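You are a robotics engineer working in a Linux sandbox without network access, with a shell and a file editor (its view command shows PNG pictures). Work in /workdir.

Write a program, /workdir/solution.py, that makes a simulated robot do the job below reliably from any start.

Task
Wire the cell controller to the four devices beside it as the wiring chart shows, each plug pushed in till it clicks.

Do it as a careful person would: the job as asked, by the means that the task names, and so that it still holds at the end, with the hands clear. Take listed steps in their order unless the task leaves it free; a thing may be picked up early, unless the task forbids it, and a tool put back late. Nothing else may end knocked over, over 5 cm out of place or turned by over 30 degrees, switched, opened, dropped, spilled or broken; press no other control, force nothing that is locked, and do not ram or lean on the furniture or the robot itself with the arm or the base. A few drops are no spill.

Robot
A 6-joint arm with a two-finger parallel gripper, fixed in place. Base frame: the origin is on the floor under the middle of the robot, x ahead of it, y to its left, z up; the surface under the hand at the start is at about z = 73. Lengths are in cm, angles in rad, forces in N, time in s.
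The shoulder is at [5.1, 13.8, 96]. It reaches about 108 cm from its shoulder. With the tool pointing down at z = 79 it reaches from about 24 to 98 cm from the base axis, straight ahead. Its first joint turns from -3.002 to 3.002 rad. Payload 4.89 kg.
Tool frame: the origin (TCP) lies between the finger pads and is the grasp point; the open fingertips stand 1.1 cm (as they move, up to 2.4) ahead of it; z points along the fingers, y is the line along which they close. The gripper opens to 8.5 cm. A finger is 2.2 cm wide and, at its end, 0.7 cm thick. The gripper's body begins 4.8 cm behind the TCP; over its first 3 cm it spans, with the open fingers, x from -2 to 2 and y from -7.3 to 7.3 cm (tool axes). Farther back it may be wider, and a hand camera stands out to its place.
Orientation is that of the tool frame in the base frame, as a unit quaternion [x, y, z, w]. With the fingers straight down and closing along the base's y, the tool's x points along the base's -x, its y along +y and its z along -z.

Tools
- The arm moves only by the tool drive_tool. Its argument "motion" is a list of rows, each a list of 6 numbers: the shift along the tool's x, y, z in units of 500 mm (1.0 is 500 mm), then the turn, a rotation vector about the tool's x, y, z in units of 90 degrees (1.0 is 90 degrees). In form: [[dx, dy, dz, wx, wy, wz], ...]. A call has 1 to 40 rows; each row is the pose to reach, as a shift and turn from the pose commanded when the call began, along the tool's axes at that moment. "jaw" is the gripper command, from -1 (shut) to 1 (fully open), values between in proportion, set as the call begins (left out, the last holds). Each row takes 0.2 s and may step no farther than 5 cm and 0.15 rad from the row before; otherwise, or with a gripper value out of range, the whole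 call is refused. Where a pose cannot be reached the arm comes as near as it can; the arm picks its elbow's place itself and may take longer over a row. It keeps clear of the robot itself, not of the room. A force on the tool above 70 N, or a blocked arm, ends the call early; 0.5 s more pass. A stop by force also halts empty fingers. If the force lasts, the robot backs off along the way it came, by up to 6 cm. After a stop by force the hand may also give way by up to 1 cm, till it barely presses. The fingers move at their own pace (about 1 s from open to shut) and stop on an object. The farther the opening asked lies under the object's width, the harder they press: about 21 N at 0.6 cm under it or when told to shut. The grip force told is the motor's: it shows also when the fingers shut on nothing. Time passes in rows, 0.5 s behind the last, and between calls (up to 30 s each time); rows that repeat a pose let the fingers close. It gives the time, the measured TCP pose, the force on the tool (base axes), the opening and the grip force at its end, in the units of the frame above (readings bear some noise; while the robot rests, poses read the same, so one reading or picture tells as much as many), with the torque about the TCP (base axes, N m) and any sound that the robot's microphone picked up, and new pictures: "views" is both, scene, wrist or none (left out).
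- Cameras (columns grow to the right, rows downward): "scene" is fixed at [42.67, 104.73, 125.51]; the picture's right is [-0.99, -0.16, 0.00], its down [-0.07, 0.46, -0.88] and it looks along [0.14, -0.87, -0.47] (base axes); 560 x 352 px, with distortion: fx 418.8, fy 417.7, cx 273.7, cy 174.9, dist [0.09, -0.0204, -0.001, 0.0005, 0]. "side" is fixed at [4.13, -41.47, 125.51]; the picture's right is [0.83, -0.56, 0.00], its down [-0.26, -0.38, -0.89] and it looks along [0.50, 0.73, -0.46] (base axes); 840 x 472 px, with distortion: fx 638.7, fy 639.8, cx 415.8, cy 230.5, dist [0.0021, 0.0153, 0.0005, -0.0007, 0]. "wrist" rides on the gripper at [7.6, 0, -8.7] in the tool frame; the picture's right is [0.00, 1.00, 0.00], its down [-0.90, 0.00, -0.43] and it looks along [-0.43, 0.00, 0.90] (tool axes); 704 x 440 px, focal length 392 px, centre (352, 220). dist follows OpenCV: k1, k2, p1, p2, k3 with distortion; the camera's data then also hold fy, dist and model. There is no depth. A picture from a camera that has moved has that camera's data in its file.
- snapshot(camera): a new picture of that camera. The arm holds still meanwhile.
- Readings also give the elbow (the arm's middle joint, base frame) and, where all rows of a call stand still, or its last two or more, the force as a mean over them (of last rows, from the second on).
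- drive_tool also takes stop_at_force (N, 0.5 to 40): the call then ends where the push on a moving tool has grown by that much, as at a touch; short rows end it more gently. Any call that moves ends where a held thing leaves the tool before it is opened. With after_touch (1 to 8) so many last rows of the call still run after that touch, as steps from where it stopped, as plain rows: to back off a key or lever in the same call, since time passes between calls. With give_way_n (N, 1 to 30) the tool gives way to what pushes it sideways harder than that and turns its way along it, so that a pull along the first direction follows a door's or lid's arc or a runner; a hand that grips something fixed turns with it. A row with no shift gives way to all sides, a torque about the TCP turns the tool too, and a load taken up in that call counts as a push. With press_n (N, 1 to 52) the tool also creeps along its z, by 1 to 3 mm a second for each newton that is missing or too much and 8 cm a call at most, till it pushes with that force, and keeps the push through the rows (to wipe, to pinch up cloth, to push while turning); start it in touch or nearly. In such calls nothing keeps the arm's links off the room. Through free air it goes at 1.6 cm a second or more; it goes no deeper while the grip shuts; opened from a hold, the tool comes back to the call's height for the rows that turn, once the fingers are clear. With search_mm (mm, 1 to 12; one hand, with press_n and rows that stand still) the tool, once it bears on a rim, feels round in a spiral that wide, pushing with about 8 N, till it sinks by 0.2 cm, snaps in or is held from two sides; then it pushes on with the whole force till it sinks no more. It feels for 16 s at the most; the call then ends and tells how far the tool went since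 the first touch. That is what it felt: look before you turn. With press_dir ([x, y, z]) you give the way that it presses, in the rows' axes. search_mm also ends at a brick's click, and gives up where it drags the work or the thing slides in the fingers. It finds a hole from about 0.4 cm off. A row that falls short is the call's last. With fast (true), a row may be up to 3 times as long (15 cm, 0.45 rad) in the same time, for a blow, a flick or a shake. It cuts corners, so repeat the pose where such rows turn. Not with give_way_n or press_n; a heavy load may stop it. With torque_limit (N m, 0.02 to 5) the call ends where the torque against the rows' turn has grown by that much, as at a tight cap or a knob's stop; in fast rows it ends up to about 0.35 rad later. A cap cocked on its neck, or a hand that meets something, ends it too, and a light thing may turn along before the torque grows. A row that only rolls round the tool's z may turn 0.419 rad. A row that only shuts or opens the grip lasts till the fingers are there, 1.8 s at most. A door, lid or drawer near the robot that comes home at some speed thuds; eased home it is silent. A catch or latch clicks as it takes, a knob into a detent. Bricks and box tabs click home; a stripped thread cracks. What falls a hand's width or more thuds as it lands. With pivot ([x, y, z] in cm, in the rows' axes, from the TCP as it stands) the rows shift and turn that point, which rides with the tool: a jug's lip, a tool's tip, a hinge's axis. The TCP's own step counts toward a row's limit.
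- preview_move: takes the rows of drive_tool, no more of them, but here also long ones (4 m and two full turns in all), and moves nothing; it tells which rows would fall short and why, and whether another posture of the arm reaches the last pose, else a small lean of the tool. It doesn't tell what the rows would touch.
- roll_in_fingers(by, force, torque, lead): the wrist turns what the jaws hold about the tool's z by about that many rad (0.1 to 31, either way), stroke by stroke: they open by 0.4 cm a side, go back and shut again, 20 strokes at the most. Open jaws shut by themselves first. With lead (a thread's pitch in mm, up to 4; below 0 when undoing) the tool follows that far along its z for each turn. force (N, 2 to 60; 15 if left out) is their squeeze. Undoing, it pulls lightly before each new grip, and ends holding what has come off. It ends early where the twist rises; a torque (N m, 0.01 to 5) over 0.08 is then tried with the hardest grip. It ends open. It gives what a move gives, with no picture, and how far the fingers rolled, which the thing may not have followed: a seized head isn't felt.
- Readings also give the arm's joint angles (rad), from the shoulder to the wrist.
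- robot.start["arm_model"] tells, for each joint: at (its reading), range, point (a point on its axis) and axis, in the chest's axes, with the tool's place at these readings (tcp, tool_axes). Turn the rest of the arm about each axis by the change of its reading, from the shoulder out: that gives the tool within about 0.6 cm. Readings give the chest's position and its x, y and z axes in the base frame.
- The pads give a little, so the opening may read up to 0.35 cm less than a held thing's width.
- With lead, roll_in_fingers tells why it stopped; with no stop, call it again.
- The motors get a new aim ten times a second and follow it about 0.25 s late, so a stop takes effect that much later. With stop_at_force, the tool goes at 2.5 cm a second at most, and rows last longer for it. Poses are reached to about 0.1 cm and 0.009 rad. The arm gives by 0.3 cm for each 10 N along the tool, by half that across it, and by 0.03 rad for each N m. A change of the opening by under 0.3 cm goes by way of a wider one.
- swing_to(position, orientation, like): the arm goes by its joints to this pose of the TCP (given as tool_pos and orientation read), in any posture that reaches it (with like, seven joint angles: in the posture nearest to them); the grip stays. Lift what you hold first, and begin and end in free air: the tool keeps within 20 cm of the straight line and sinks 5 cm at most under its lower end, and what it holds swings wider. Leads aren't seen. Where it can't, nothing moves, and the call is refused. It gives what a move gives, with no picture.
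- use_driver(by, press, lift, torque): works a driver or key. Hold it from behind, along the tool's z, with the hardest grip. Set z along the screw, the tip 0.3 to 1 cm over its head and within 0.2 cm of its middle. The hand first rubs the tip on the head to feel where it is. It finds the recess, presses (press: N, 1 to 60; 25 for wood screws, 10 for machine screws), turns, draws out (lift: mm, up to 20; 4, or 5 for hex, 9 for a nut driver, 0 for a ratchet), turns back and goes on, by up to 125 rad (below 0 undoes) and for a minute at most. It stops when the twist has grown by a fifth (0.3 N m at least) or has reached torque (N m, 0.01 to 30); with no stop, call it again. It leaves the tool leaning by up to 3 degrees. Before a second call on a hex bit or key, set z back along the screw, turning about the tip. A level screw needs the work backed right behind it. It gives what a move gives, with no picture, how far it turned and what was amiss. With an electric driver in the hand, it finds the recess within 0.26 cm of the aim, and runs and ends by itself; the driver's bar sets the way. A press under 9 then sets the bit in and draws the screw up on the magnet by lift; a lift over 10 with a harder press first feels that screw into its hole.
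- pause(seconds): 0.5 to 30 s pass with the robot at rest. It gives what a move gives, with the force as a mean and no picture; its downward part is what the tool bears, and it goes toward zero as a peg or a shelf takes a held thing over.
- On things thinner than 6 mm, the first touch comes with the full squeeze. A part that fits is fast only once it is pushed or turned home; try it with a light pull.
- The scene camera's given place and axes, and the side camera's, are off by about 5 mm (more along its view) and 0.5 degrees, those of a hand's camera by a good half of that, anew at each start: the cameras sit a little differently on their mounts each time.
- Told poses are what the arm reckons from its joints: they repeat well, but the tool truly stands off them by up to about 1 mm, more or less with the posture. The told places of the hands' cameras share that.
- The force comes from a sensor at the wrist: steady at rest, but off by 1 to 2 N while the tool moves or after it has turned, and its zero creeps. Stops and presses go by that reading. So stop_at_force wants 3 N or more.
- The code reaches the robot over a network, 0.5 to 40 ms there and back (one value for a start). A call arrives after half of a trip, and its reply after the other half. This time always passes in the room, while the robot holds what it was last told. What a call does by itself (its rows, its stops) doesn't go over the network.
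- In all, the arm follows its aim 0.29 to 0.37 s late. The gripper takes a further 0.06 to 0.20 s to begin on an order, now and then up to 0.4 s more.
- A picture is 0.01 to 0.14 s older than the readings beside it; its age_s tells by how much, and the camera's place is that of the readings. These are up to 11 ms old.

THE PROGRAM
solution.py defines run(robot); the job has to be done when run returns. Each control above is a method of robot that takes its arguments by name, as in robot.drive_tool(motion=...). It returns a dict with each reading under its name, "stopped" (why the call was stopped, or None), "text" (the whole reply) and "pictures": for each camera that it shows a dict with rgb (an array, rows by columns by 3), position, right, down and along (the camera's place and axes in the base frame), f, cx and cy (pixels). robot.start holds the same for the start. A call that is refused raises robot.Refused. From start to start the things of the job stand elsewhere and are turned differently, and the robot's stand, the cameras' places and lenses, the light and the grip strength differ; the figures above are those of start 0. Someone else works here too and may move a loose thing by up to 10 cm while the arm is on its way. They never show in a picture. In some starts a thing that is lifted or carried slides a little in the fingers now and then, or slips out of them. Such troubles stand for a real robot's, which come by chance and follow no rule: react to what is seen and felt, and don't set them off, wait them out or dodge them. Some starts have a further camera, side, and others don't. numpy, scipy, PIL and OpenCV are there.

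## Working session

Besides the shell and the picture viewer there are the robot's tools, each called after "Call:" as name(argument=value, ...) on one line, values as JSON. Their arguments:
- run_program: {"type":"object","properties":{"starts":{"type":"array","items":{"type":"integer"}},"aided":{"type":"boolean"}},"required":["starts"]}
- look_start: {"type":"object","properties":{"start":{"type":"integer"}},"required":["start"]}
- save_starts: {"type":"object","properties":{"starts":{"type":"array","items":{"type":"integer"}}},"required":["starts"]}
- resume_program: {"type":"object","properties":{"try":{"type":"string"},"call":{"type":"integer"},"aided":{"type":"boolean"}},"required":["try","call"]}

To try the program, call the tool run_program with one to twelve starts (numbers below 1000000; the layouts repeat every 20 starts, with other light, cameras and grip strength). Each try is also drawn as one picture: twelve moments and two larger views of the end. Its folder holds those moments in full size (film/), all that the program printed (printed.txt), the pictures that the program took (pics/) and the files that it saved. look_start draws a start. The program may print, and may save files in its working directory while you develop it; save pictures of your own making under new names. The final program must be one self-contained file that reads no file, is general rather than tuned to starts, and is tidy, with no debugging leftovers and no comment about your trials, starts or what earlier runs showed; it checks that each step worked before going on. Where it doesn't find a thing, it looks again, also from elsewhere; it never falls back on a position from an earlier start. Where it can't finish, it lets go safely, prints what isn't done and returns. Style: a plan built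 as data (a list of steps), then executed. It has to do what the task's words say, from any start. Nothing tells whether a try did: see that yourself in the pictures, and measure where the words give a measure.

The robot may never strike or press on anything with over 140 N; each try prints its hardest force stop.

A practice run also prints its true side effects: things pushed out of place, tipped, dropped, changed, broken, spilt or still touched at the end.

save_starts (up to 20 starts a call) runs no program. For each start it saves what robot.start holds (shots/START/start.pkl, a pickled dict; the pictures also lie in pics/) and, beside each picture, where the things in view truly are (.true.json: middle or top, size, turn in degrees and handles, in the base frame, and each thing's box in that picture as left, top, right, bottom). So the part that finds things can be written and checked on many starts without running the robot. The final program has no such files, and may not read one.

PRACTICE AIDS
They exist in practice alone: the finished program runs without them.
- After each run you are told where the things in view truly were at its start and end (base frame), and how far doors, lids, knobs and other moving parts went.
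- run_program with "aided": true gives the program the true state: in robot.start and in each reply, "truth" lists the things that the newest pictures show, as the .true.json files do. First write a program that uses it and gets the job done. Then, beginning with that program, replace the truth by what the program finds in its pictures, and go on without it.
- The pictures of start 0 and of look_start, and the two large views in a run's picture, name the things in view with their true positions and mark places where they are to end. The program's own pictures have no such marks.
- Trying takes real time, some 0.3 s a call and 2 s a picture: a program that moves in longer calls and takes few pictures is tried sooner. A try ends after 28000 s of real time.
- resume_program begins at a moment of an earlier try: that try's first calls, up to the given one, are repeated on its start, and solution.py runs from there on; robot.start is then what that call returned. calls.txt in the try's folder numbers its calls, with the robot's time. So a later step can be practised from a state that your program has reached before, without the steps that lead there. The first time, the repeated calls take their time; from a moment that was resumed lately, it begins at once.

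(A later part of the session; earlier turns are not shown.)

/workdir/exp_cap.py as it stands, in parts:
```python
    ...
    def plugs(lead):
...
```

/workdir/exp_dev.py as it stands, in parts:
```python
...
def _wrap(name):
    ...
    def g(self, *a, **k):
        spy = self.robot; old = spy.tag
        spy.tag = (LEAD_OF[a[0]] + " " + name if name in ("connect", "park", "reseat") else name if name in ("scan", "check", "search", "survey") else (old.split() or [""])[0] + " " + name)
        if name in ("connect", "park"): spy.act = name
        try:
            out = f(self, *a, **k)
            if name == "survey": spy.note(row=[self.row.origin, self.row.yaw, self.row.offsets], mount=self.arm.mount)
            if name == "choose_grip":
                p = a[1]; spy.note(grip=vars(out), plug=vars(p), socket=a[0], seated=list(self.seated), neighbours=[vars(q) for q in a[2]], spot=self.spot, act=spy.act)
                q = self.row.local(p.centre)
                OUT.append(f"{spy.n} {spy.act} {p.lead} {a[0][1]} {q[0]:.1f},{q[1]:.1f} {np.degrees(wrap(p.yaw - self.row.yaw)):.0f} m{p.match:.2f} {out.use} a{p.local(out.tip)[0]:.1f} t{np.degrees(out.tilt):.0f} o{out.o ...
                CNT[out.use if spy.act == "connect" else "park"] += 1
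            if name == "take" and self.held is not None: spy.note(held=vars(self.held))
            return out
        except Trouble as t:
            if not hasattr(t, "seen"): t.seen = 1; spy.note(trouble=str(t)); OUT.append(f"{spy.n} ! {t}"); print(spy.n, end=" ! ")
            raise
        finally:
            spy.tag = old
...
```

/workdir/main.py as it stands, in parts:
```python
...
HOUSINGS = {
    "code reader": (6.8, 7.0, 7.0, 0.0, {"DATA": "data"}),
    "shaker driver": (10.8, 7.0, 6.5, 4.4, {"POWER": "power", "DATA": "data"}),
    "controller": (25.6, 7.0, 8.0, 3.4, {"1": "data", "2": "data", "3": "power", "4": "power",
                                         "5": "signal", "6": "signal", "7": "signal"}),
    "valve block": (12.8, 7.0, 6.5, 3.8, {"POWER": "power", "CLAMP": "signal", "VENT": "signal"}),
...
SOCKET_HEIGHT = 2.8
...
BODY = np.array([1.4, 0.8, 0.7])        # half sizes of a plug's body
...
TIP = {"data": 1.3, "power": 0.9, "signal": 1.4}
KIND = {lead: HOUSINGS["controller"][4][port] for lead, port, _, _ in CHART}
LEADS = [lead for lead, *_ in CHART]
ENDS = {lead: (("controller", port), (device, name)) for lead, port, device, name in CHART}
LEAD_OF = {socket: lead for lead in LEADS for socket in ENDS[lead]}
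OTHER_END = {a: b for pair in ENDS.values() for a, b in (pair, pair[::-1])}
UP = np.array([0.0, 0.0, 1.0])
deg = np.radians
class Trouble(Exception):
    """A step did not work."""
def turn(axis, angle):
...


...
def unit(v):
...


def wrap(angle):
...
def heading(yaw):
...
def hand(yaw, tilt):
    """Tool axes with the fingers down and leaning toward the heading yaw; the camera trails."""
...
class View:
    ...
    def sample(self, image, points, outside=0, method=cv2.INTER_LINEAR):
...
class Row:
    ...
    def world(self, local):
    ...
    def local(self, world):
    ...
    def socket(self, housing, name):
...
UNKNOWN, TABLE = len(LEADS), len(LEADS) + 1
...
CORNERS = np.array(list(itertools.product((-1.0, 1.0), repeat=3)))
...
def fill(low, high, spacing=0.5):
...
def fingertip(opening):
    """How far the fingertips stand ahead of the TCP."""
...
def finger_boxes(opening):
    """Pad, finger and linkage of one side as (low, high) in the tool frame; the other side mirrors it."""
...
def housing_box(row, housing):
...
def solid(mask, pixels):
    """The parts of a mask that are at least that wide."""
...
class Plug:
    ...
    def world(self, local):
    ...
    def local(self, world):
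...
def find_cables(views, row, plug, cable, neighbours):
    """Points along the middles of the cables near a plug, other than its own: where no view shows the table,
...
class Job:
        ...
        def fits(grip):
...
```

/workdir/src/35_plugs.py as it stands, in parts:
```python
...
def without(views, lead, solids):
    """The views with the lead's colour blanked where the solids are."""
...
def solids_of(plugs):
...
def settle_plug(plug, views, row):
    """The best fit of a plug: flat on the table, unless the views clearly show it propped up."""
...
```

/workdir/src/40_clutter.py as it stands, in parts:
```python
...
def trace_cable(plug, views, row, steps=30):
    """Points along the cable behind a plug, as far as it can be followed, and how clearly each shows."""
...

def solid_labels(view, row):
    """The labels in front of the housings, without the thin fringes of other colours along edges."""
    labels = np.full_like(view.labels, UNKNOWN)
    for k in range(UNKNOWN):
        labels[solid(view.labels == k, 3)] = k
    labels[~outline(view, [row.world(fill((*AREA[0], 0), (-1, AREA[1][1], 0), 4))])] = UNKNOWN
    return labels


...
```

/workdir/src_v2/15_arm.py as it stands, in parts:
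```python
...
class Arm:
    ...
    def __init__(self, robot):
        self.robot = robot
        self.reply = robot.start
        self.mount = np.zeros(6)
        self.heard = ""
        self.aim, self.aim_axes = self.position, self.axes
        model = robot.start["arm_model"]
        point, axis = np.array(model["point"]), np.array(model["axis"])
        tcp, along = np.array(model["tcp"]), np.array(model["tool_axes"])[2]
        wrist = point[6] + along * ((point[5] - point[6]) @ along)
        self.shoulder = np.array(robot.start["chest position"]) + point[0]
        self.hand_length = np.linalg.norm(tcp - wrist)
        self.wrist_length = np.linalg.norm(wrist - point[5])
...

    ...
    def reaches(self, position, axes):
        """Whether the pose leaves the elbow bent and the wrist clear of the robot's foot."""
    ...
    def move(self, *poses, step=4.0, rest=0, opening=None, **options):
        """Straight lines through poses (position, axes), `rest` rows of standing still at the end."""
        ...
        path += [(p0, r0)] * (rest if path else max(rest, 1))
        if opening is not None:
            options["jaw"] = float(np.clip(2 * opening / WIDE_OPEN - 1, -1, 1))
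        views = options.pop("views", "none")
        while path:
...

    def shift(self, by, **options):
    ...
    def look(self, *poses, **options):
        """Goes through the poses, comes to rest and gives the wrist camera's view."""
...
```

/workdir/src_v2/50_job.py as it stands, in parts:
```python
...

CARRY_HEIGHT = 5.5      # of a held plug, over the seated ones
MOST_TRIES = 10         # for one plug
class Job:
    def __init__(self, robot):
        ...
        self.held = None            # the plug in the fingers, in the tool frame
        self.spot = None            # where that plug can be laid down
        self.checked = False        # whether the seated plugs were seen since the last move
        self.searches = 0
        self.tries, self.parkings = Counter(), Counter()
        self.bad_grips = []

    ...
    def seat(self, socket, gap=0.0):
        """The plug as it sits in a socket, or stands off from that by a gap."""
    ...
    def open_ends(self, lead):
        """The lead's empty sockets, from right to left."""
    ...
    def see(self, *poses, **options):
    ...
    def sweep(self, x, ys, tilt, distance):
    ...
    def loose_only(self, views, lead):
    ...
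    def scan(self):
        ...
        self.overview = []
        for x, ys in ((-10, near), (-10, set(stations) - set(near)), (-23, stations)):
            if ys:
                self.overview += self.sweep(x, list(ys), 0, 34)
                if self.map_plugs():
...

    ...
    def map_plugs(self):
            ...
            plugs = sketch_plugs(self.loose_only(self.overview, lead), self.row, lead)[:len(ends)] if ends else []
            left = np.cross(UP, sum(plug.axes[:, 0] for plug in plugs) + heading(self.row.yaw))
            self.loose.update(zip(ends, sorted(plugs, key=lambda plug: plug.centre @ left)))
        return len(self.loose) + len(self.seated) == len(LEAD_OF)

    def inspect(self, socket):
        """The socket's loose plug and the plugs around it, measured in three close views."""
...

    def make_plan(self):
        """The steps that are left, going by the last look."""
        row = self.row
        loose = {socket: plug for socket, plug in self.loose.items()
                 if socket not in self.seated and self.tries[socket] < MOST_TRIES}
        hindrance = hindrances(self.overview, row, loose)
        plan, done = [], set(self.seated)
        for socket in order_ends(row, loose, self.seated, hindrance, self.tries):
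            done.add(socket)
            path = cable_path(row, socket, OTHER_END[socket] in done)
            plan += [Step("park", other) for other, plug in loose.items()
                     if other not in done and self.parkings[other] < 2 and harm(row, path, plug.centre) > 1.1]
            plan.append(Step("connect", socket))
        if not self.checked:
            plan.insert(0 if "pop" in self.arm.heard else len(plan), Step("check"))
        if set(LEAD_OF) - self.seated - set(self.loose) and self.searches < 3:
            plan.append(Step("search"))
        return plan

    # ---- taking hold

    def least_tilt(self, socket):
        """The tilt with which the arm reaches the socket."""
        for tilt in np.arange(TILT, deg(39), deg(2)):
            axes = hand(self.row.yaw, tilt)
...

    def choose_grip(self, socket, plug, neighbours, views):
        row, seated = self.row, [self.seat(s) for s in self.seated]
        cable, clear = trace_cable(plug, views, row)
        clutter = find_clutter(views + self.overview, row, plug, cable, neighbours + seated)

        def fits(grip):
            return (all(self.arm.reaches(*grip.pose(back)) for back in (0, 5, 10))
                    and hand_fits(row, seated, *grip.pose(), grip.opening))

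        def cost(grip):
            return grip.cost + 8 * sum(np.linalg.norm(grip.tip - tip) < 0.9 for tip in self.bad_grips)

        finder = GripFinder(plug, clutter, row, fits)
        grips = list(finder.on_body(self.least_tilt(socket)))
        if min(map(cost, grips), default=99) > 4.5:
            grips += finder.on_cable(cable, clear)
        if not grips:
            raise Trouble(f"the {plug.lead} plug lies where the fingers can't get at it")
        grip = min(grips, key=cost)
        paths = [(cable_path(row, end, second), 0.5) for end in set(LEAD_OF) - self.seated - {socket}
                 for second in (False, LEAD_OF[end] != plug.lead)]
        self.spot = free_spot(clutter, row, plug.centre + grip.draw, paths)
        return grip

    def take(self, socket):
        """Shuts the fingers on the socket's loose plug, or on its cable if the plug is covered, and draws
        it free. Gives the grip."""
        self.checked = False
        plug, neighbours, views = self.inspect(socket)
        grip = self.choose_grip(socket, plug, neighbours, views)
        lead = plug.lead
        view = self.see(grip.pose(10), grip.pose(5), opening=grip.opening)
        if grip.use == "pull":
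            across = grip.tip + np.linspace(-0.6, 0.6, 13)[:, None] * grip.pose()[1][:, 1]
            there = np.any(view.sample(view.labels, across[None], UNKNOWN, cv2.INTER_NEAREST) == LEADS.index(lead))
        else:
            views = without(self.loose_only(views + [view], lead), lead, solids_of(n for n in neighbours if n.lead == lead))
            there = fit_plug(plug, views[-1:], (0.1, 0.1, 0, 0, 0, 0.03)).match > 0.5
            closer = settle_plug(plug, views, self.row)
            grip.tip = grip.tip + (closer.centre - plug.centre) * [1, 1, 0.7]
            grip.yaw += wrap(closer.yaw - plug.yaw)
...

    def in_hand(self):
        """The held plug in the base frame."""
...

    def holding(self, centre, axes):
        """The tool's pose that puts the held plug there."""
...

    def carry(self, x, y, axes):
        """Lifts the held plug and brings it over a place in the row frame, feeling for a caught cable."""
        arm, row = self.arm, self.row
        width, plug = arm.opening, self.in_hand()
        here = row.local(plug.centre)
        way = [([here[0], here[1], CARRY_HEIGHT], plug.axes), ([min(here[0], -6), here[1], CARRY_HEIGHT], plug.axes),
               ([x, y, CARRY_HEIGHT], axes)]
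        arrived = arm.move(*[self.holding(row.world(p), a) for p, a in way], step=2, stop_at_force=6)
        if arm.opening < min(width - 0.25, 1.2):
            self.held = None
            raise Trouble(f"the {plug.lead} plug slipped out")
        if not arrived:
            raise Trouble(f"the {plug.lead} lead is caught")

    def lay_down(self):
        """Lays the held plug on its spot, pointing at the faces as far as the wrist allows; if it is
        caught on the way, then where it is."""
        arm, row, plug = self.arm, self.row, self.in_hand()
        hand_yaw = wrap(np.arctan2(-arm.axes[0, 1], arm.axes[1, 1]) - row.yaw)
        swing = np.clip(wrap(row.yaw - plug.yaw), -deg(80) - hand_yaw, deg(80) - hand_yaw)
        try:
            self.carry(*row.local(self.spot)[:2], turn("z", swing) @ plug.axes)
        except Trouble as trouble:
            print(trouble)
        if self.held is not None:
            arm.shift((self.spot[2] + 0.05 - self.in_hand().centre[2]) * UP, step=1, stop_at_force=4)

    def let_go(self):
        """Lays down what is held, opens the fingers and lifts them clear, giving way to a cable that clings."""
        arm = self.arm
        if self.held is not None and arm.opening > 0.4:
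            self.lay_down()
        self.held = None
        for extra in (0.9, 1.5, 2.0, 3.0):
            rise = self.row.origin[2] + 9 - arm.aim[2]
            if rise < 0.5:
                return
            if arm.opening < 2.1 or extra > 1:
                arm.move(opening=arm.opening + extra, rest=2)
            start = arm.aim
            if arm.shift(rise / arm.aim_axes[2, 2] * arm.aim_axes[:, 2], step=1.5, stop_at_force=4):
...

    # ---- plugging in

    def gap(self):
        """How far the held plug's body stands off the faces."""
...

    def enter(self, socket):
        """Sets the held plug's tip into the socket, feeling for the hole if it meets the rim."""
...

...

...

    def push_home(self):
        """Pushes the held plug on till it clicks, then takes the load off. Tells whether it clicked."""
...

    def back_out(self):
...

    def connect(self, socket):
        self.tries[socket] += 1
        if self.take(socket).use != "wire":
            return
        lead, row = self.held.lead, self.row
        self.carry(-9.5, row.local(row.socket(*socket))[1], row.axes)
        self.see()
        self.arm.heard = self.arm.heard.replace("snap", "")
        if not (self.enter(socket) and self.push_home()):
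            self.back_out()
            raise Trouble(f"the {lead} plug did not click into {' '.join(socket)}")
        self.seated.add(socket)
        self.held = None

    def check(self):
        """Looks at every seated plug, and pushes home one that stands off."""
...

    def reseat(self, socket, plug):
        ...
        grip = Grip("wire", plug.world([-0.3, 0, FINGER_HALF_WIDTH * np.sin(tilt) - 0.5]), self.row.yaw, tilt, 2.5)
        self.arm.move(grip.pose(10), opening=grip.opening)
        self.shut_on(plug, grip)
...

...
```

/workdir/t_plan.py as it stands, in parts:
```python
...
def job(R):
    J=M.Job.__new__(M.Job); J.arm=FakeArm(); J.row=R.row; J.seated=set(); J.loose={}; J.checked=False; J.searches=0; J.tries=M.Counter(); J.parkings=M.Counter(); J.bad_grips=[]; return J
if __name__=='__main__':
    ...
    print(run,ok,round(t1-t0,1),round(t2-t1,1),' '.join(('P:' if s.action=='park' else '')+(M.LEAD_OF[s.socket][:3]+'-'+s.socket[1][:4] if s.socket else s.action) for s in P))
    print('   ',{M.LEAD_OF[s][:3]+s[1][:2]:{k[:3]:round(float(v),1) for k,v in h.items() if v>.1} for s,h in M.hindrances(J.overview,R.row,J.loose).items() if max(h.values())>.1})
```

View /workdir/v/a.png

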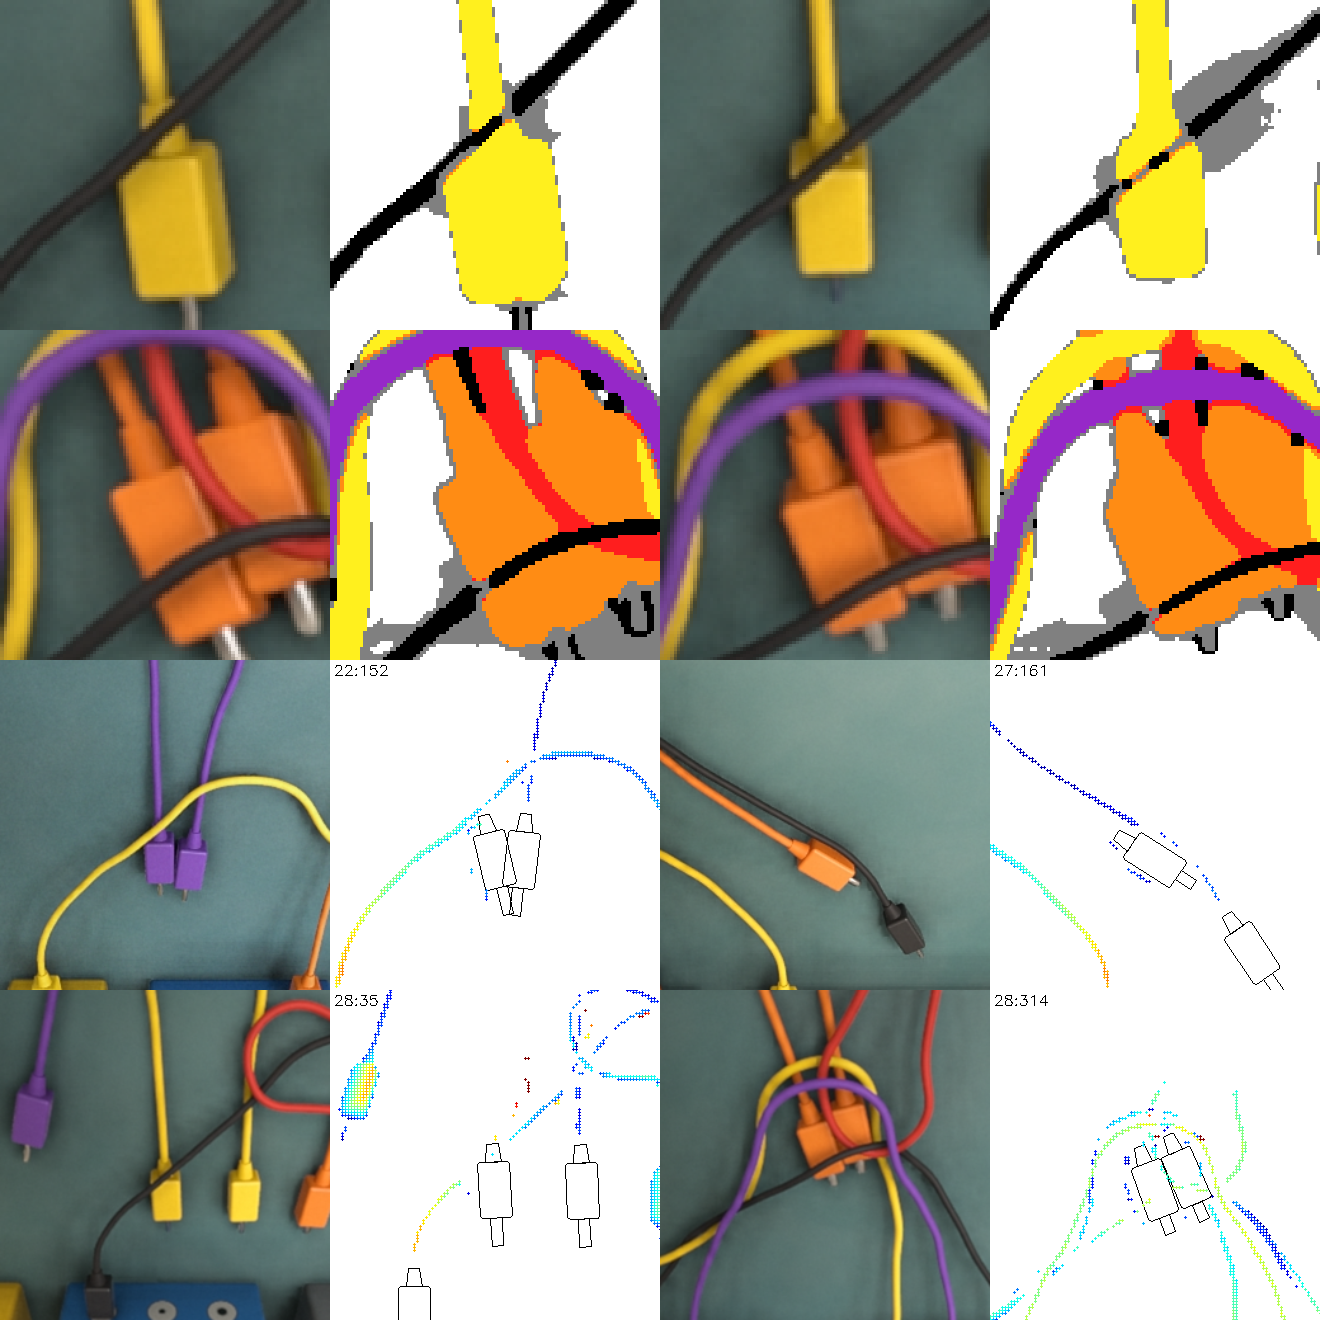

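```bash
cd /workdir && cat > src/45_grips.py <<'E'
# ---------------------------------------------------------------- grips

FINGER_HALF_WIDTH = 1.1
TILT = deg(14)      # lets the knuckles pass the housings when a plug is pushed home


@dataclass
class Grip:
    """The fingers come down at `landing`, counted from the tip, and push cables aside on their way from there.
    If the landing is raised they come down shut and spread over the plug."""
    use: str            # "wire" the plug, "shift" it to a better place, or "pull" it out by its cable
    tip: np.ndarray     # between the fingertips
    yaw: float
    tilt: float
    opening: float
    cost: float = 0.0
    landing: np.ndarray = field(default_factory=lambda: np.zeros(3))
    draw: np.ndarray = field(default_factory=lambda: np.zeros(3))   # the level move that frees the held plug

    @functools.cached_property
    def axes(self):
        return hand(self.yaw, self.tilt)

    @property
    def first_opening(self):
        return 0.0 if self.landing[2] > 0 else self.opening

    def pose(self, offset=0.0, back=0.0):
        return self.tip + offset - (fingertip(0) + back) * self.axes[:, 2], self.axes


@functools.cache
def hand_points(opening):
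    fingers = np.concatenate([fill(*b) for b in finger_boxes(opening)])
    return np.concatenate([fingers, fingers * [1, -1, 1], fill((-4, -4, -25), (4, 4, -6.6), 2),
                           fill((4, -4.5, -12), (10, 4.5, -7), 2)])


def hand_fits(row, seated, position, axes, opening):
    """Whether the hand stays clear of the housings, the chart behind them and the seated plugs."""
    points = row.local(hand_points(opening) @ axes.T + position)
    boxes = [housing_box(row, housing) for housing in HOUSINGS] + [((6, -99, 0), (99, 99, 99))]
    boxes += [(row.local(plug.centre) - BODY - [0.7, 0, 0], row.local(plug.centre) + BODY) for plug in seated]
    return not any(np.all((points > np.subtract(low, 0.2)) & (points < np.add(high, 0.2)), 1).any()
                   for low, high in boxes)


def crowding(points, tip, axes, opening, firmness=0.7):
    """The cost of how deep things, each 0.2 cm round a point, reach into the way of fingers that come down:
    3 for a graze, 40 for a pinch. Firmness weighs what stands higher than the fingertips."""
    x, y, z = ((points - tip) @ axes).T
    depth = np.minimum(np.minimum(FINGER_HALF_WIDTH - np.abs(x), opening / 2 + 0.75 - np.abs(y)) + 0.2,
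                       firmness * (0.2 - z))
    deepest = np.partition(np.r_[depth, [-9] * 3], -3)[-3]
    return np.interp(deepest, [-0.3, 0.05, 0.3, 0.55, 1.0], [0, 0.6, 3, 14, 40])


class GripFinder:
    """Ways to take a plug that lies among cables and other plugs."""

    def __init__(self, row, plug, cables, neighbours, fits):
        self.row, self.plug, self.cables, self.fits = row, plug, cables, fits
        parts = np.r_[fill(0.1 - BODY, BODY - 0.1, 0.3), fill((-2.2, -0.15, 0), (2.5, 0.15, 0.15), 0.3)]
        self.solids = np.concatenate([np.zeros((0, 3))] + [other.world(parts) for other in neighbours])

    def crowding(self, tip, axes, opening):
        return crowding(self.cables, tip, axes, opening) + self.blocking(tip, axes, opening)

    def blocking(self, tip, axes, opening):
        return crowding(self.solids, tip, axes, opening, 3)

    def crowding_at(self, centre, yaw):
        """The crowding that the plug would have there, around its body and its tip."""
        axes, tip = hand(yaw, TILT), centre - 0.3 * UP
        return self.crowding(tip - 0.3 * heading(yaw), axes, 3) + 0.2 * self.crowding(tip + 1.8 * heading(yaw), axes, 0)

    def headings(self, yaw):
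        return [y for y in (yaw, yaw + np.pi) if abs(wrap(y - self.row.yaw)) < deg(105)]

    def at(self, use, point, yaw, tilt, opening, floor, cost):
        """The grip with the least tilt that fits, as a list of one or none."""
        for tilt in np.arange(tilt, deg(43), deg(4)):
            grip = Grip(use, np.r_[point[:2], floor + FINGER_HALF_WIDTH * np.sin(tilt)], yaw, tilt, opening, cost)
            if self.fits(grip):
                return [grip]
        return []

    def approaches(self, grip, top):
        """The grip taken straight down, by sliding along the plug, and by spreading over its top."""
        tip, axes, opening = grip.tip, grip.axes, grip.opening
        ahead, aside = heading(grip.yaw), heading(grip.yaw + np.pi / 2)
        cost = grip.cost + self.blocking(tip, axes, opening)
        yield replace(grip, cost=cost + crowding(self.cables, tip, axes, opening))
        for slide in (-2.8, -2.1, -1.4, -0.7, 0.7, 1.4, 2.1, 2.8, 3.5, 4.2):
            extra = self.crowding(tip + slide * ahead, axes, opening) + self.blocking(tip + slide / 2 * ahead, axes, opening)
            yield replace(grip, landing=slide * ahead, cost=cost + extra + 1 + 0.6 * abs(slide))
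        rise = (top + 0.1 + FINGER_HALF_WIDTH * np.sin(grip.tilt) - tip[2]) * UP
        missed = self.cables[(self.cables - tip - rise) @ axes[:, 2] > 0.1]
        cost += 2 + 0.5 * crowding(missed, tip, axes, opening)
        for u, v in itertools.product((-1.2, 0, 1.2), np.arange(-2.8, 2.9, 0.4)):
            landing = u * ahead + v * aside + rise
            yield replace(grip, landing=landing, cost=cost + self.crowding(tip + landing, axes, 0) + 0.6 * np.hypot(u, v))

    def on_body(self, use, alongs, least_tilt):
        plug, table = self.plug, self.row.origin[2]
        for along, opening, lean, lift, yaw in itertools.product(alongs, (2.7, 2.2), (0, deg(12)), (0, 0.25),
                                                                 self.headings(plug.yaw)):
            if use == "wire" and yaw != plug.yaw:
                continue
            point = plug.world([along, 0, 0])
            cost = abs(along + 0.3) + (2.7 - opening) + 2 * lean + 2 * lift + (0 if use == "wire" else 7)
            floor = max(point[2] - 0.5, table + 0.2) + lift
            for grip in self.at(use, point, yaw, least_tilt + lean, opening, floor, cost):
                for option in self.approaches(grip, plug.world(CORNERS * BODY)[:, 2].max()):
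                    yield self.with_draw(option, along)

    def with_draw(self, grip, along):
        """The held plug goes to where the fingers came down, and back from there till its tip is uncovered."""
        plug, front = self.plug, BODY[0] + TIP[KIND[self.plug.lead]]
        grip.draw = grip.landing * [1, 1, 0]
        u, v, height = plug.local(self.cables - grip.draw).T
        above = np.sort(u[(u > along) & (u < front + 0.3) & (np.abs(v) < 1.0) & (height > 0.2)])
        if len(above) > 2:
            grip.draw = grip.draw - (front + 0.6 - above[1]) * heading(plug.yaw)
            grip.cost += 0.3 * (front + 0.6 - above[1])
        if self.row.local(plug.world([front, 0, 0]) + grip.draw)[0] > -0.3 and grip.draw @ heading(self.row.yaw) > 0:
            grip.cost += 50
        return grip

    def on_cable(self, cable, clear):
        """Grips close behind the plug, to draw it a little way back or aside."""
        for k in range(2, min(len(cable) - 2, 12)):
            if clear[k - 1:k + 2].min() < 0.5:
                continue
            toward = unit((cable[k - 2] - cable[k + 2]) * [1, 1, 0])
            floor = max(cable[k, 2] - 0.8, self.row.origin[2] + 0.05)
            for yaw in self.headings(np.arctan2(toward[1], toward[0])):
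                for grip in self.at("pull", cable[k], yaw, deg(4), 1.4, floor, 10 + 0.2 * k):
                    extra, grip.draw = min(self.draws(grip, toward), key=lambda pair: pair[0])
                    grip.cost += extra
                    yield from self.approaches(grip, cable[k, 2] + 0.5)

    def draws(self, grip, toward):
        """Level moves of a held cable, with their costs."""
        for back, aside in itertools.product((2.5, 4, 6), (0, -2.5, 2.5)):
            draw = aside * np.cross(UP, toward) - back * toward
            lands = self.plug.centre + 0.85 * draw
            x = self.row.local(lands)[0]
            cost = 0.15 * np.linalg.norm(draw) + max(x + 6.5, 0, -20 - x) + 0.1 * self.crowding_at(lands, self.plug.yaw)
            cost += 0.15 * max(self.crowding(grip.tip + share * draw, grip.axes, 0.5) for share in (0.5, 1))
            yield cost + (0 if self.fits(replace(grip, tip=grip.tip + draw)) else 99), draw

    def best(self, least_tilt, cable, clear, failed):
        """The cheapest grip that the hand can take, keeping away from the failed ones."""
        def cost(grip):
            return grip.cost + 5 * sum(np.linalg.norm(grip.tip - other.tip) < 0.9
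                                       and np.linalg.norm(grip.landing - other.landing) < 0.9 for other in failed)

        found = []
        for least_cost, grips in ((0, self.on_body("wire", (-0.3, 0.0, -0.7, -1.1), least_tilt)),
                                  (7, self.on_body("shift", (-1.9, -0.3, 0.7, 1.3, 1.9), deg(6))),
                                  (10, self.on_cable(cable, clear))):
            if not found or min(map(cost, found)) > least_cost:
                fitting = (grip for grip in sorted(grips, key=cost)
                           if self.fits(replace(grip, tip=grip.tip + grip.landing, opening=grip.first_opening)))
                found += itertools.islice(fitting, 1)
        return min(found, key=cost, default=None)

    def pinned(self):
        """Whether a cable lies across the plug's own, close behind it."""
        u, v, height = self.plug.local(self.cables).T
        return np.sum((u < 0) & (u > -9) & (np.abs(v) < 1 - 0.2 * u) & (height > -0.2)) > 5


E
cat > src/48_plan.py <<'E'
# ---------------------------------------------------------------- the order of work

@dataclass
class Step:
    action: str             # a method of Job
    socket: tuple = None    # the socket whose plug it is about


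def arch(row, lead):
    """Where a lead will run once it is wired, in the row frame: straight out of its sockets, then together."""
    a, b = (row.local(row.socket(*socket))[1] for socket in ENDS[lead])
    depth = np.sqrt(15.2 ** 2 - ((b - a) / 2) ** 2)
    half = [(0, 0), (-6, 0), (-6 - 0.55 * depth, 0.2), (-6 - depth, 0.42)]
    corners = half + [(x, 1 - s) for x, s in half[::-1]]
    return np.concatenate([np.linspace(p, q, 16) for p, q in itertools.pairwise(corners)]) * [1, b - a] + [0, a]


def stub(row, socket):
    """Where a cable leaves a socket, in the row frame."""
    return np.c_[np.linspace(0, -9.5, 20), np.full(20, row.local(row.socket(*socket))[1])]


def harm(row, path, place):
    """The cost of a cable on that path to a loose plug there: up to 1 where the fingers can push it aside,
    up to 3 where the seated plug is in their way."""
    x, y = row.local(place)[:2]
    distance = np.hypot(*(path - [x, y]).T).min()
    spread, reach, weight = (np.interp(-x, [4.5, 7, 15], values)
                             for values in ([0.3, 0.4, 0.9], [2.7, 2.2, 2.2], [3, 1, 1]))
    return weight * (0.5 - 0.5 * np.tanh((distance - reach) / (2 * spread)))


def order_leads(row, loose, burdens):
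    """The order of the leads that takes those on top first and lays the fewest cables over loose plugs."""
    leads = [lead for lead in LEADS if any(socket in loose for socket in ENDS[lead])]
    before = {(a, b): burdens[a][b] + sum(harm(row, arch(row, a), loose[s].centre) for s in ENDS[b] if s in loose)
              for a, b in itertools.permutations(leads, 2)}
    return min(itertools.permutations(leads), key=lambda order: sum(before[p] for p in itertools.combinations(order, 2)))


def order_ends(row, loose, lead):
    """The lead's empty sockets; first that whose plug leaves the other one free and where it is."""
    def cost(socket):
        plug, twin = loose[socket].centre, loose[OTHER_END[socket]].centre
        forward, left, _ = row.local(row.socket(*socket)) - row.local(plug)
        away = left * np.sign(row.local(plug)[1] - row.local(twin)[1])
        return 2 * harm(row, stub(row, socket), twin) + 0.1 * max(forward - away, 0) + 0.02 * abs(away - 12)

    ends = [socket for socket in ENDS[lead] if socket in loose]
    return sorted(ends, key=cost) if len(ends) > 1 else ends


def free_spot(finder, near, paths):
    """Where to lay the plug down: near a place, clear now and of the cables to come. The stiff cable
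    lets it stay better back or forth than aside."""
    row = finder.row
    x, y = row.local(near)[:2]
    spots = row.world([[np.clip(x + dx, -18, -4.5), min(y + dy, 38), BODY[2]]
                       for dx in np.arange(-6, 6.1) for dy in np.arange(-6, 6.1, 0.5)])

    def cost(spot):
        along, aside, _ = np.abs((spot - near) @ finder.plug.axes)
        return (0.3 * finder.crowding_at(spot, finder.plug.yaw) + 0.08 * along + 0.2 * aside
                + sum(weight * harm(row, path, spot) for path, weight in paths))

    return min(spots, key=cost)


E
python - <<'E'
p='/workdir/src/40_clutter.py'; s=open(p).read()
s=s[:s.index('def solid_labels')]+'''def burdens(views, row, plugs):
    """For each lead, the cost of moving it before each other one: that lies on it and would be dragged along,
    or it lies against one of its plugs."""
    cores = []
    for view in views:
        cores.append(np.full_like(view.labels, UNKNOWN))
        for k in range(UNKNOWN):
            cores[-1][solid(view.labels == k, 3)] = k

    def count(points):
        """How many of the points show each lead in every view that has them."""
        seen = np.array([view.sample(core, points[None], TABLE, cv2.INTER_NEAREST)[0] for view, core in zip(views, cores)])
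        return np.array([np.sum(np.any(seen == k, 0) & np.all((seen == k) | (seen == TABLE), 0)) for k in range(UNKNOWN)])

    costs = {lead: np.zeros(UNKNOWN) for lead in LEADS}
    for plug in plugs:
        ways = (trace_cable(Plug(plug.lead, plug.centre, plug.axes @ turn("z", swing)), views, row, 36) for swing in (0, np.pi))
        cable = np.r_[[plug.centre], max(ways, key=lambda way: way[1].sum())[0]]
        on_top = count(np.linspace(cable[:-1], cable[1:], 5, endpoint=False).reshape(-1, 3))
        beside = count(plug.world(fill((-1.5, -1.8, 0.3), (0.9, 1.8, 0.3), 0.15)))
        costs[plug.lead] += 3 * np.clip(on_top / 2 - 0.25, 0, 1) + np.clip(beside / 20 - 0.2, 0, 1)
    return {lead: dict(zip(LEADS, cost)) for lead, cost in costs.items()}


'''
open(p,'w').write(s)
E
```

```text
(no output)
```

```bash
cd /workdir && python - <<'E'
p='src/50_job.py'; s=open(p).read()
def cut(a,b,new):
    global s
    i=s.index(a); j=s.index(b,i) if b else len(s); s=s[:i]+new+s[j:]
s=s.replace("CARRY_HEIGHT = 5.5 ","CARRY_HEIGHT = 6.0 ")
s=s.replace('''        self.spot = None            # where that plug can be laid down
''','''        self.spot = None            # where that plug can be laid down
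        self.pinned = False         # whether a cable lies across that plug's own
''')
s=s.replace("self.bad_grips = []","self.past_grips = []")
s=s.replace("for x, ys in ((-10, near), (-10, set(stations) - set(near)), (-23, stations)):","for x, ys in ((-14, near), (-14, set(stations) - set(near)), (-25, stations)):").replace("self.sweep(x, list(ys), 0, 34)","self.sweep(x, list(ys), 0, 36)")
cut("            left = np.cross(UP, sum(","        return len(self.loose)","            self.loose.update(zip(ends, sorted(plugs, key=lambda plug: self.row.local(plug.centre)[1])))\n")
cut("    def make_plan","    # ---- taking hold",'''    def make_plan(self):
        """The steps that are left, going by the last look. A lead that is begun is finished first,
        one that keeps failing goes last."""
        row = self.row
        loose = {socket: plug for socket, plug in self.loose.items()
                 if socket not in self.seated and self.tries[socket] < MOST_TRIES}

        def rank(lead):
            return max(self.tries[s] for s in ENDS[lead] if s in loose) // 4, len(self.open_ends(lead))

        plan, done = [], set(self.seated)
        for lead in sorted(order_leads(row, loose, burdens(self.overview, row, loose.values())), key=rank):
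            for socket in order_ends(row, loose, lead):
                done.add(socket)
                plan += [Step("park", other) for other, plug in loose.items()
                         if other not in done and self.parkings[other] < 2 and harm(row, stub(row, socket), plug.centre) > 1.4]
                plan.append(Step("connect", socket))
        if not self.checked:
            plan.insert(0 if "pop" in self.arm.heard else len(plan), Step("check"))
        if set(LEAD_OF) - self.seated - set(self.loose) and self.searches < 3:
            plan.append(Step("search"))
        return plan

''')
cut("    def choose_grip","    def in_hand",'''    def choose_grip(self, socket, plug, neighbours, views):
        row, seated = self.row, [self.seat(s) for s in self.seated]
        cable, clear = trace_cable(plug, views, row)
        cables = find_cables(views + self.overview, row, plug, cable, neighbours + seated)

        def fits(grip):
            return (all(self.arm.reaches(*grip.pose(back=back)) for back in (0, 5, 10))
                    and hand_fits(row, seated, *grip.pose(), grip.opening))

        finder = GripFinder(row, plug, cables, neighbours + seated, fits)
        grip = finder.best(self.least_tilt(socket), cable, clear, self.past_grips)
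        if grip is None:
            raise Trouble(f"the {plug.lead} plug lies where the fingers can't get at it")
        paths = [(arch(row, lead), 0.7) for lead in LEADS if lead != plug.lead and self.open_ends(lead)]
        paths += [(stub(row, OTHER_END[socket]), 0.7)]
        self.spot, self.pinned = free_spot(finder, plug.centre + grip.draw, paths), finder.pinned()
        return grip

    def take(self, socket):
        """Shuts the fingers on the socket's loose plug, or on its cable if they can't get at the plug,
        and draws it free. Gives the grip."""
        self.checked = False
        plug, neighbours, views = self.inspect(socket)
        lead = plug.lead

        def own(pictures):
            return without(self.loose_only(pictures, lead), lead, solids_of(n for n in neighbours if n.lead == lead))

        plug = settle_plug(plug, own(views), self.row)
        grip = self.choose_grip(socket, plug, neighbours, views)
        view = self.see(grip.pose(grip.landing, 10), grip.pose(grip.landing, 5), opening=max(grip.opening, 2.7))
        if grip.use == "pull":
            across = grip.tip + np.linspace(-0.8, 0.8, 17)[:, None] * grip.axes[:, 1]
            there = np.any(view.sample(view.labels, across[None], UNKNOWN, cv2.INTER_NEAREST) == LEADS.index(lead))
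        else:
            there = not plug_has_left(plug, view)
            closer = settle_plug(plug, own(views + [view]), self.row)
            grip = replace(grip, tip=grip.tip + (closer.centre - plug.centre), yaw=grip.yaw + wrap(closer.yaw - plug.yaw))
            plug = closer
        if not there:
            raise Trouble(f"the {lead} plug has moved")
        self.past_grips.append(grip)
        self.shut_on(plug, grip)
        if grip.draw.any():
            self.arm.shift(grip.draw + 0.2 * UP, step=0.7, stop_at_force=5)
        return grip

    def reach(self, pose, force, lead):
        self.arm.move(pose, step=1, stop_at_force=force, rest=1)
        if np.linalg.norm(self.arm.position - pose[0]) > 0.45:
            raise Trouble(f"the fingers met something at the {lead} plug")

    def shut_on(self, plug, grip):
        arm = self.arm
        arm.move(grip.pose(grip.landing, 3.5), step=2, opening=grip.first_opening, rest=3 * (grip.first_opening == 0))
        self.reach(grip.pose(grip.landing), 6, plug.lead)
        if grip.landing[:2].any():
            self.reach(grip.pose(grip.landing * UP), 7, plug.lead)
        if grip.landing[2] > 0:
            arm.move(opening=grip.opening, rest=3)
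            self.reach(grip.pose(), 6, plug.lead)
        arm.move(opening=0, rest=2)
        low, high = {"wire": (1.3, 1.72), "shift": (0.2, 1.72), "pull": (0.08, 0.7)}[grip.use]
        if not low < arm.opening < high:
            raise Trouble(f"the fingers shut to {arm.opening:.2f} cm at the {plug.lead} plug")
        if grip.use != "pull":
            forward = unit(arm.axes.T @ plug.axes[:, 0] * [1, 0, 1])
            across = np.array([0, np.sign(np.cos(plug.yaw - grip.yaw)), 0])
            self.held = Plug(plug.lead, arm.axes.T @ (plug.centre - arm.position) * [1, 0, 1],
                             np.stack([forward, across, np.cross(forward, across)], 1))

''')
cut("    def carry(","    # ---- plugging in",'''    def carry(self, x, y, axes):
        """Lifts the held plug and brings it over a place in the row frame. From under a cable it goes forward
        first. If the lead is caught, the plug goes back the way it came, to be laid down there."""
        arm, row, plug = self.arm, self.row, self.in_hand()
        width, here = arm.opening, row.local(plug.centre)
        way = [(here, plug.axes)]
        if self.pinned:
            ahead = row.local(plug.world([np.clip(-6 - here[0], 0, 4), 0, 0]))
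            way = [(ahead, plug.axes), ([min(x, -6), ahead[1]], axes)]
        elif here[0] > -6:
            way.append(([-6, here[1]], plug.axes))
        trail = [(arm.aim, arm.aim_axes)]
        for place, turned in way + [([x, y], axes)]:
            pose = self.holding(row.world([*place[:2], CARRY_HEIGHT]), turned)
            if not arm.move(pose, step=2, stop_at_force=6) or np.linalg.norm(arm.force) > 8:
                arm.move(*trail[::-1], step=1, stop_at_force=10)
                self.spot = None
                raise Trouble(f"the {plug.lead} lead is caught")
            trail.append(pose)
        if arm.opening < min(width - 0.25, 1.2):
            self.held = None
            raise Trouble(f"the {plug.lead} plug slipped out")

    def lay_down(self):
        """Lays the held plug on its spot, pointing toward the faces as far as the wrist allows."""
        arm, row, plug = self.arm, self.row, self.in_hand()
        yaw, hand_yaw = wrap(plug.yaw - row.yaw), wrap(np.arctan2(-arm.axes[0, 1], arm.axes[1, 1]) - row.yaw)
        swing = np.clip(np.clip(yaw, -deg(40), deg(40)) - yaw, -deg(80) - hand_yaw, deg(80) - hand_yaw)
        self.pinned = False
        if self.spot is not None:
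            self.carry(*row.local(self.spot)[:2], turn("z", swing) @ plug.axes)
        arm.shift((BODY[2] + 0.05 - row.local(self.in_hand().centre)[2]) * UP, step=1, stop_at_force=4)

    def let_go(self):
        """Lays down what is held, opens the fingers and lifts them clear, giving way to a cable that clings."""
        arm = self.arm
        if self.held is not None and arm.opening > 0.15:
            try:
                self.lay_down()
            except Trouble as trouble:
                print(trouble)
        self.held = None
        if arm.gripping:
            arm.move(opening=arm.opening + 0.9, rest=2)
        for _ in range(6):
            start, rise = arm.aim, 10 - self.row.local(arm.aim)[2]
            if rise < 0.5 or arm.shift(rise / arm.aim_axes[2, 2] * arm.aim_axes[:, 2], step=1.5, stop_at_force=4):
                return
            away = unit(arm.force * [1, 1, 0])
            arm.shift(0.7 * unit(start - arm.aim) + 1.5 * away, step=1, stop_at_force=5)

''')
cut("    def enter(","    def push_home",'''    def before(self, socket, gap, rise=0.0):
        """The tool's pose that holds the plug in line with the socket, its tip that far from the face."""
        return self.holding(self.seat(socket, TIP[KIND[self.held.lead]] + gap).centre + rise * UP, self.row.axes)

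    def enter(self, socket, feel):
        """Sets the held plug's tip into the socket, straight or feeling for the hole. Tells whether it went in."""
        arm = self.arm
        arm.move(self.before(socket, 0.5), step=0.5, rest=2)
        if feel:
            arm.move(self.before(socket, 0.15), step=0.4, rest=1)
            arm.move(rest=3, press_n=13, press_dir=[float(v) for v in arm.aim_axes.T @ heading(self.row.yaw)], search_mm=6)
            arm.aim, arm.aim_axes = arm.position, arm.axes
        else:
            arm.move(self.before(socket, -0.55), step=0.3, rest=2)
        return self.gap() < TIP[KIND[self.held.lead]] - 0.22 or "snap" in arm.heard

''')
cut("    def connect(","    def check(",'''    def connect(self, socket):
        self.tries[socket] += 1
        if self.take(socket).use != "wire":
            return
        arm, row, lead = self.arm, self.row, self.held.lead
        self.carry(-6.5 if self.pinned else -8, row.local(row.socket(*socket))[1], row.axes)
        arm.move(self.before(socket, 1.3, CARRY_HEIGHT - SOCKET_HEIGHT), self.before(socket, 1.3), step=2)
        arm.heard = arm.heard.replace("snap", "")
        if not any(self.enter(socket, feel) and self.push_home() for feel in (False, True)):
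            self.back_out()
            raise Trouble(f"the {lead} plug did not click into {' '.join(socket)}")
        self.seated.add(socket)
        self.held = None

''')
s=s.replace("self.arm.move(grip.pose(10), opening=grip.opening)","self.arm.move(grip.pose(back=10), opening=grip.opening)")
open(p,'w').write(s)

p='src/15_arm.py'; s=open(p).read()
s=s.replace('''        self.heard = ""
''','''        self.heard = ""
        self.gripping = False
''').replace('''        if opening is not None:
''','''        if opening is not None:
            self.gripping = opening == 0
''')
open(p,'w').write(s)
p='src/35_plugs.py'; s=open(p).read()
s+='''def plug_has_left(plug, view):
    """Whether the view shows the table where the plug was, or none of its colour."""
    labels = view.sample(view.labels, plug.world(fill(-0.7 * BODY, 0.7 * BODY, 0.2))[None], UNKNOWN, cv2.INTER_NEAREST)
    return np.mean(labels == TABLE) > 0.15 or np.mean(labels == LEADS.index(plug.lead)) < 0.1 * np.mean(labels != UNKNOWN)


'''
open(p,'w').write(s)
p='exp_dev.py'; s=open(p).read()
s=s.replace("d{np.linalg.norm(out.draw):.1f} c{out.cost:.1f}\")","L{(out.landing @ p.axes).round(1)} d{np.linalg.norm(out.draw):.1f} c{out.cost:.1f} {'pinned' * int(self.pinned)}\")")
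s=s.replace('CNT[out.use if spy.act == "connect" else "park"] += 1','CNT[(out.use if spy.act == "connect" else "park") + ("-spread" if out.landing[2] else "-slide" if out.landing.any() else "")] += 1')
open(p,'w').write(s)
p='t_plan.py'; s=open(p).read()
i=s.index("    print('   ',{M.LEAD")
s=s[:i]+"    print('   ',{a[:3]:{k[:3]:round(float(v),1) for k,v in h.items() if v>.1 and k!=a} for a,h in M.burdens(J.overview,R.row,J.loose.values()).items() if max(v for k,v in h.items() if k!=a)>.1})\n"
s=s.replace("J.bad_grips=[]","J.past_grips=[]")
open(p,'w').write(s)
E
./build.sh exp_log.py exp_dev.py; python t_plan.py $(ls runs | grep -E '008|009') 2>&1
```

```text
008_start0 True 1.5 2.5 bla-VENT bla-5 blu-DATA blu-1 gre-2 gre-DATA red-POWE red-3 P:yel-SIGN P:yel-7 ora-POWE ora-4 pur-6 P:yel-SIGN pur-CLAM yel-SIGN yel-7 check
    {}
008_start1 True 1.5 2.6 bla-VENT bla-5 blu-DATA blu-1 red-POWE red-3 gre-2 gre-DATA ora-4 ora-POWE yel-SIGN yel-7 pur-6 pur-CLAM check
    {}
008_start15 True 1.7 2.6 bla-VENT bla-5 red-POWE red-3 yel-SIGN yel-7 ora-4 ora-POWE gre-2 gre-DATA pur-6 pur-CLAM blu-DATA blu-1 check
    {'blu': {'gre': 3.0}}
008_start19 True 1.5 2.4 yel-SIGN yel-7 pur-6 pur-CLAM bla-VENT bla-5 blu-DATA blu-1 red-POWE red-3 ora-4 ora-POWE gre-2 gre-DATA check
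    {}
008_start4 True 1.6 2.5 ora-POWE ora-4 pur-6 pur-CLAM yel-SIGN yel-7 bla-VENT bla-5 blu-DATA blu-1 gre-2 gre-DATA red-POWE red-3 check
    {}
008_start9 True 1.3 2.5 yel-SIGN yel-7 bla-VENT bla-5 ora-POWE ora-4 red-POWE red-3 gre-2 gre-DATA blu-DATA blu-1 pur-6 pur-CLAM check
    {}
009_start22 True 1.3 2.5 yel-SIGN yel-7 bla-VENT bla-5 ora-4 ora-POWE red-POWE red-3 blu-DATA blu-1 gre-2 gre-DATA pur-6 pur-CLAM check
    {}
009_start23 True 1.4 2.7 bla-VENT bla-5 red-POWE red-3 ora-POWE ora-4 pur-6 pur-CLAM yel-SIGN yel-7 gre-2 P:blu-1 gre-DATA blu-DATA blu-1 check
    {}
009_start26 True 1.5 2.7 ora-4 ora-POWE pur-6 pur-CLAM yel-SIGN yel-7 bla-VENT bla-5 blu-DATA blu-1 red-POWE red-3 gre-2 gre-DATA check
    {}
009_start27 True 1.4 2.4 yel-SIGN yel-7 bla-VENT bla-5 red-POWE red-3 ora-POWE ora-4 blu-DATA blu-1 gre-2 gre-DATA pur-6 pur-CLAM check
    {}
009_start28 True 1.3 2.5 blu-DATA blu-1 red-POWE red-3 bla-VENT bla-5 gre-2 gre-DATA ora-4 ora-POWE yel-SIGN yel-7 pur-6 pur-CLAM check
    {'bla': {'red': 3.0}}
009_start30 True 1.7 2.8 yel-SIGN yel-7 P:bla-VENT ora-4 ora-POWE pur-6 pur-CLAM bla-VENT bla-5 blu-DATA blu-1 red-3 red-POWE gre-2 gre-DATA check
    {'bla': {'ora': 3.0}}
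009_start31 True 1.8 2.5 ora-4 ora-POWE pur-6 pur-CLAM yel-SIGN yel-7 bla-VENT bla-5 red-POWE red-3 gre-2 gre-DATA blu-DATA blu-1 check
    {}
009_start35 True 1.4 2.8 bla-VENT bla-5 red-POWE red-3 yel-SIGN yel-7 ora-4 ora-POWE pur-6 pur-CLAM gre-2 gre-DATA blu-DATA blu-1 check
    {'blu': {'gre': 3.0}}
```

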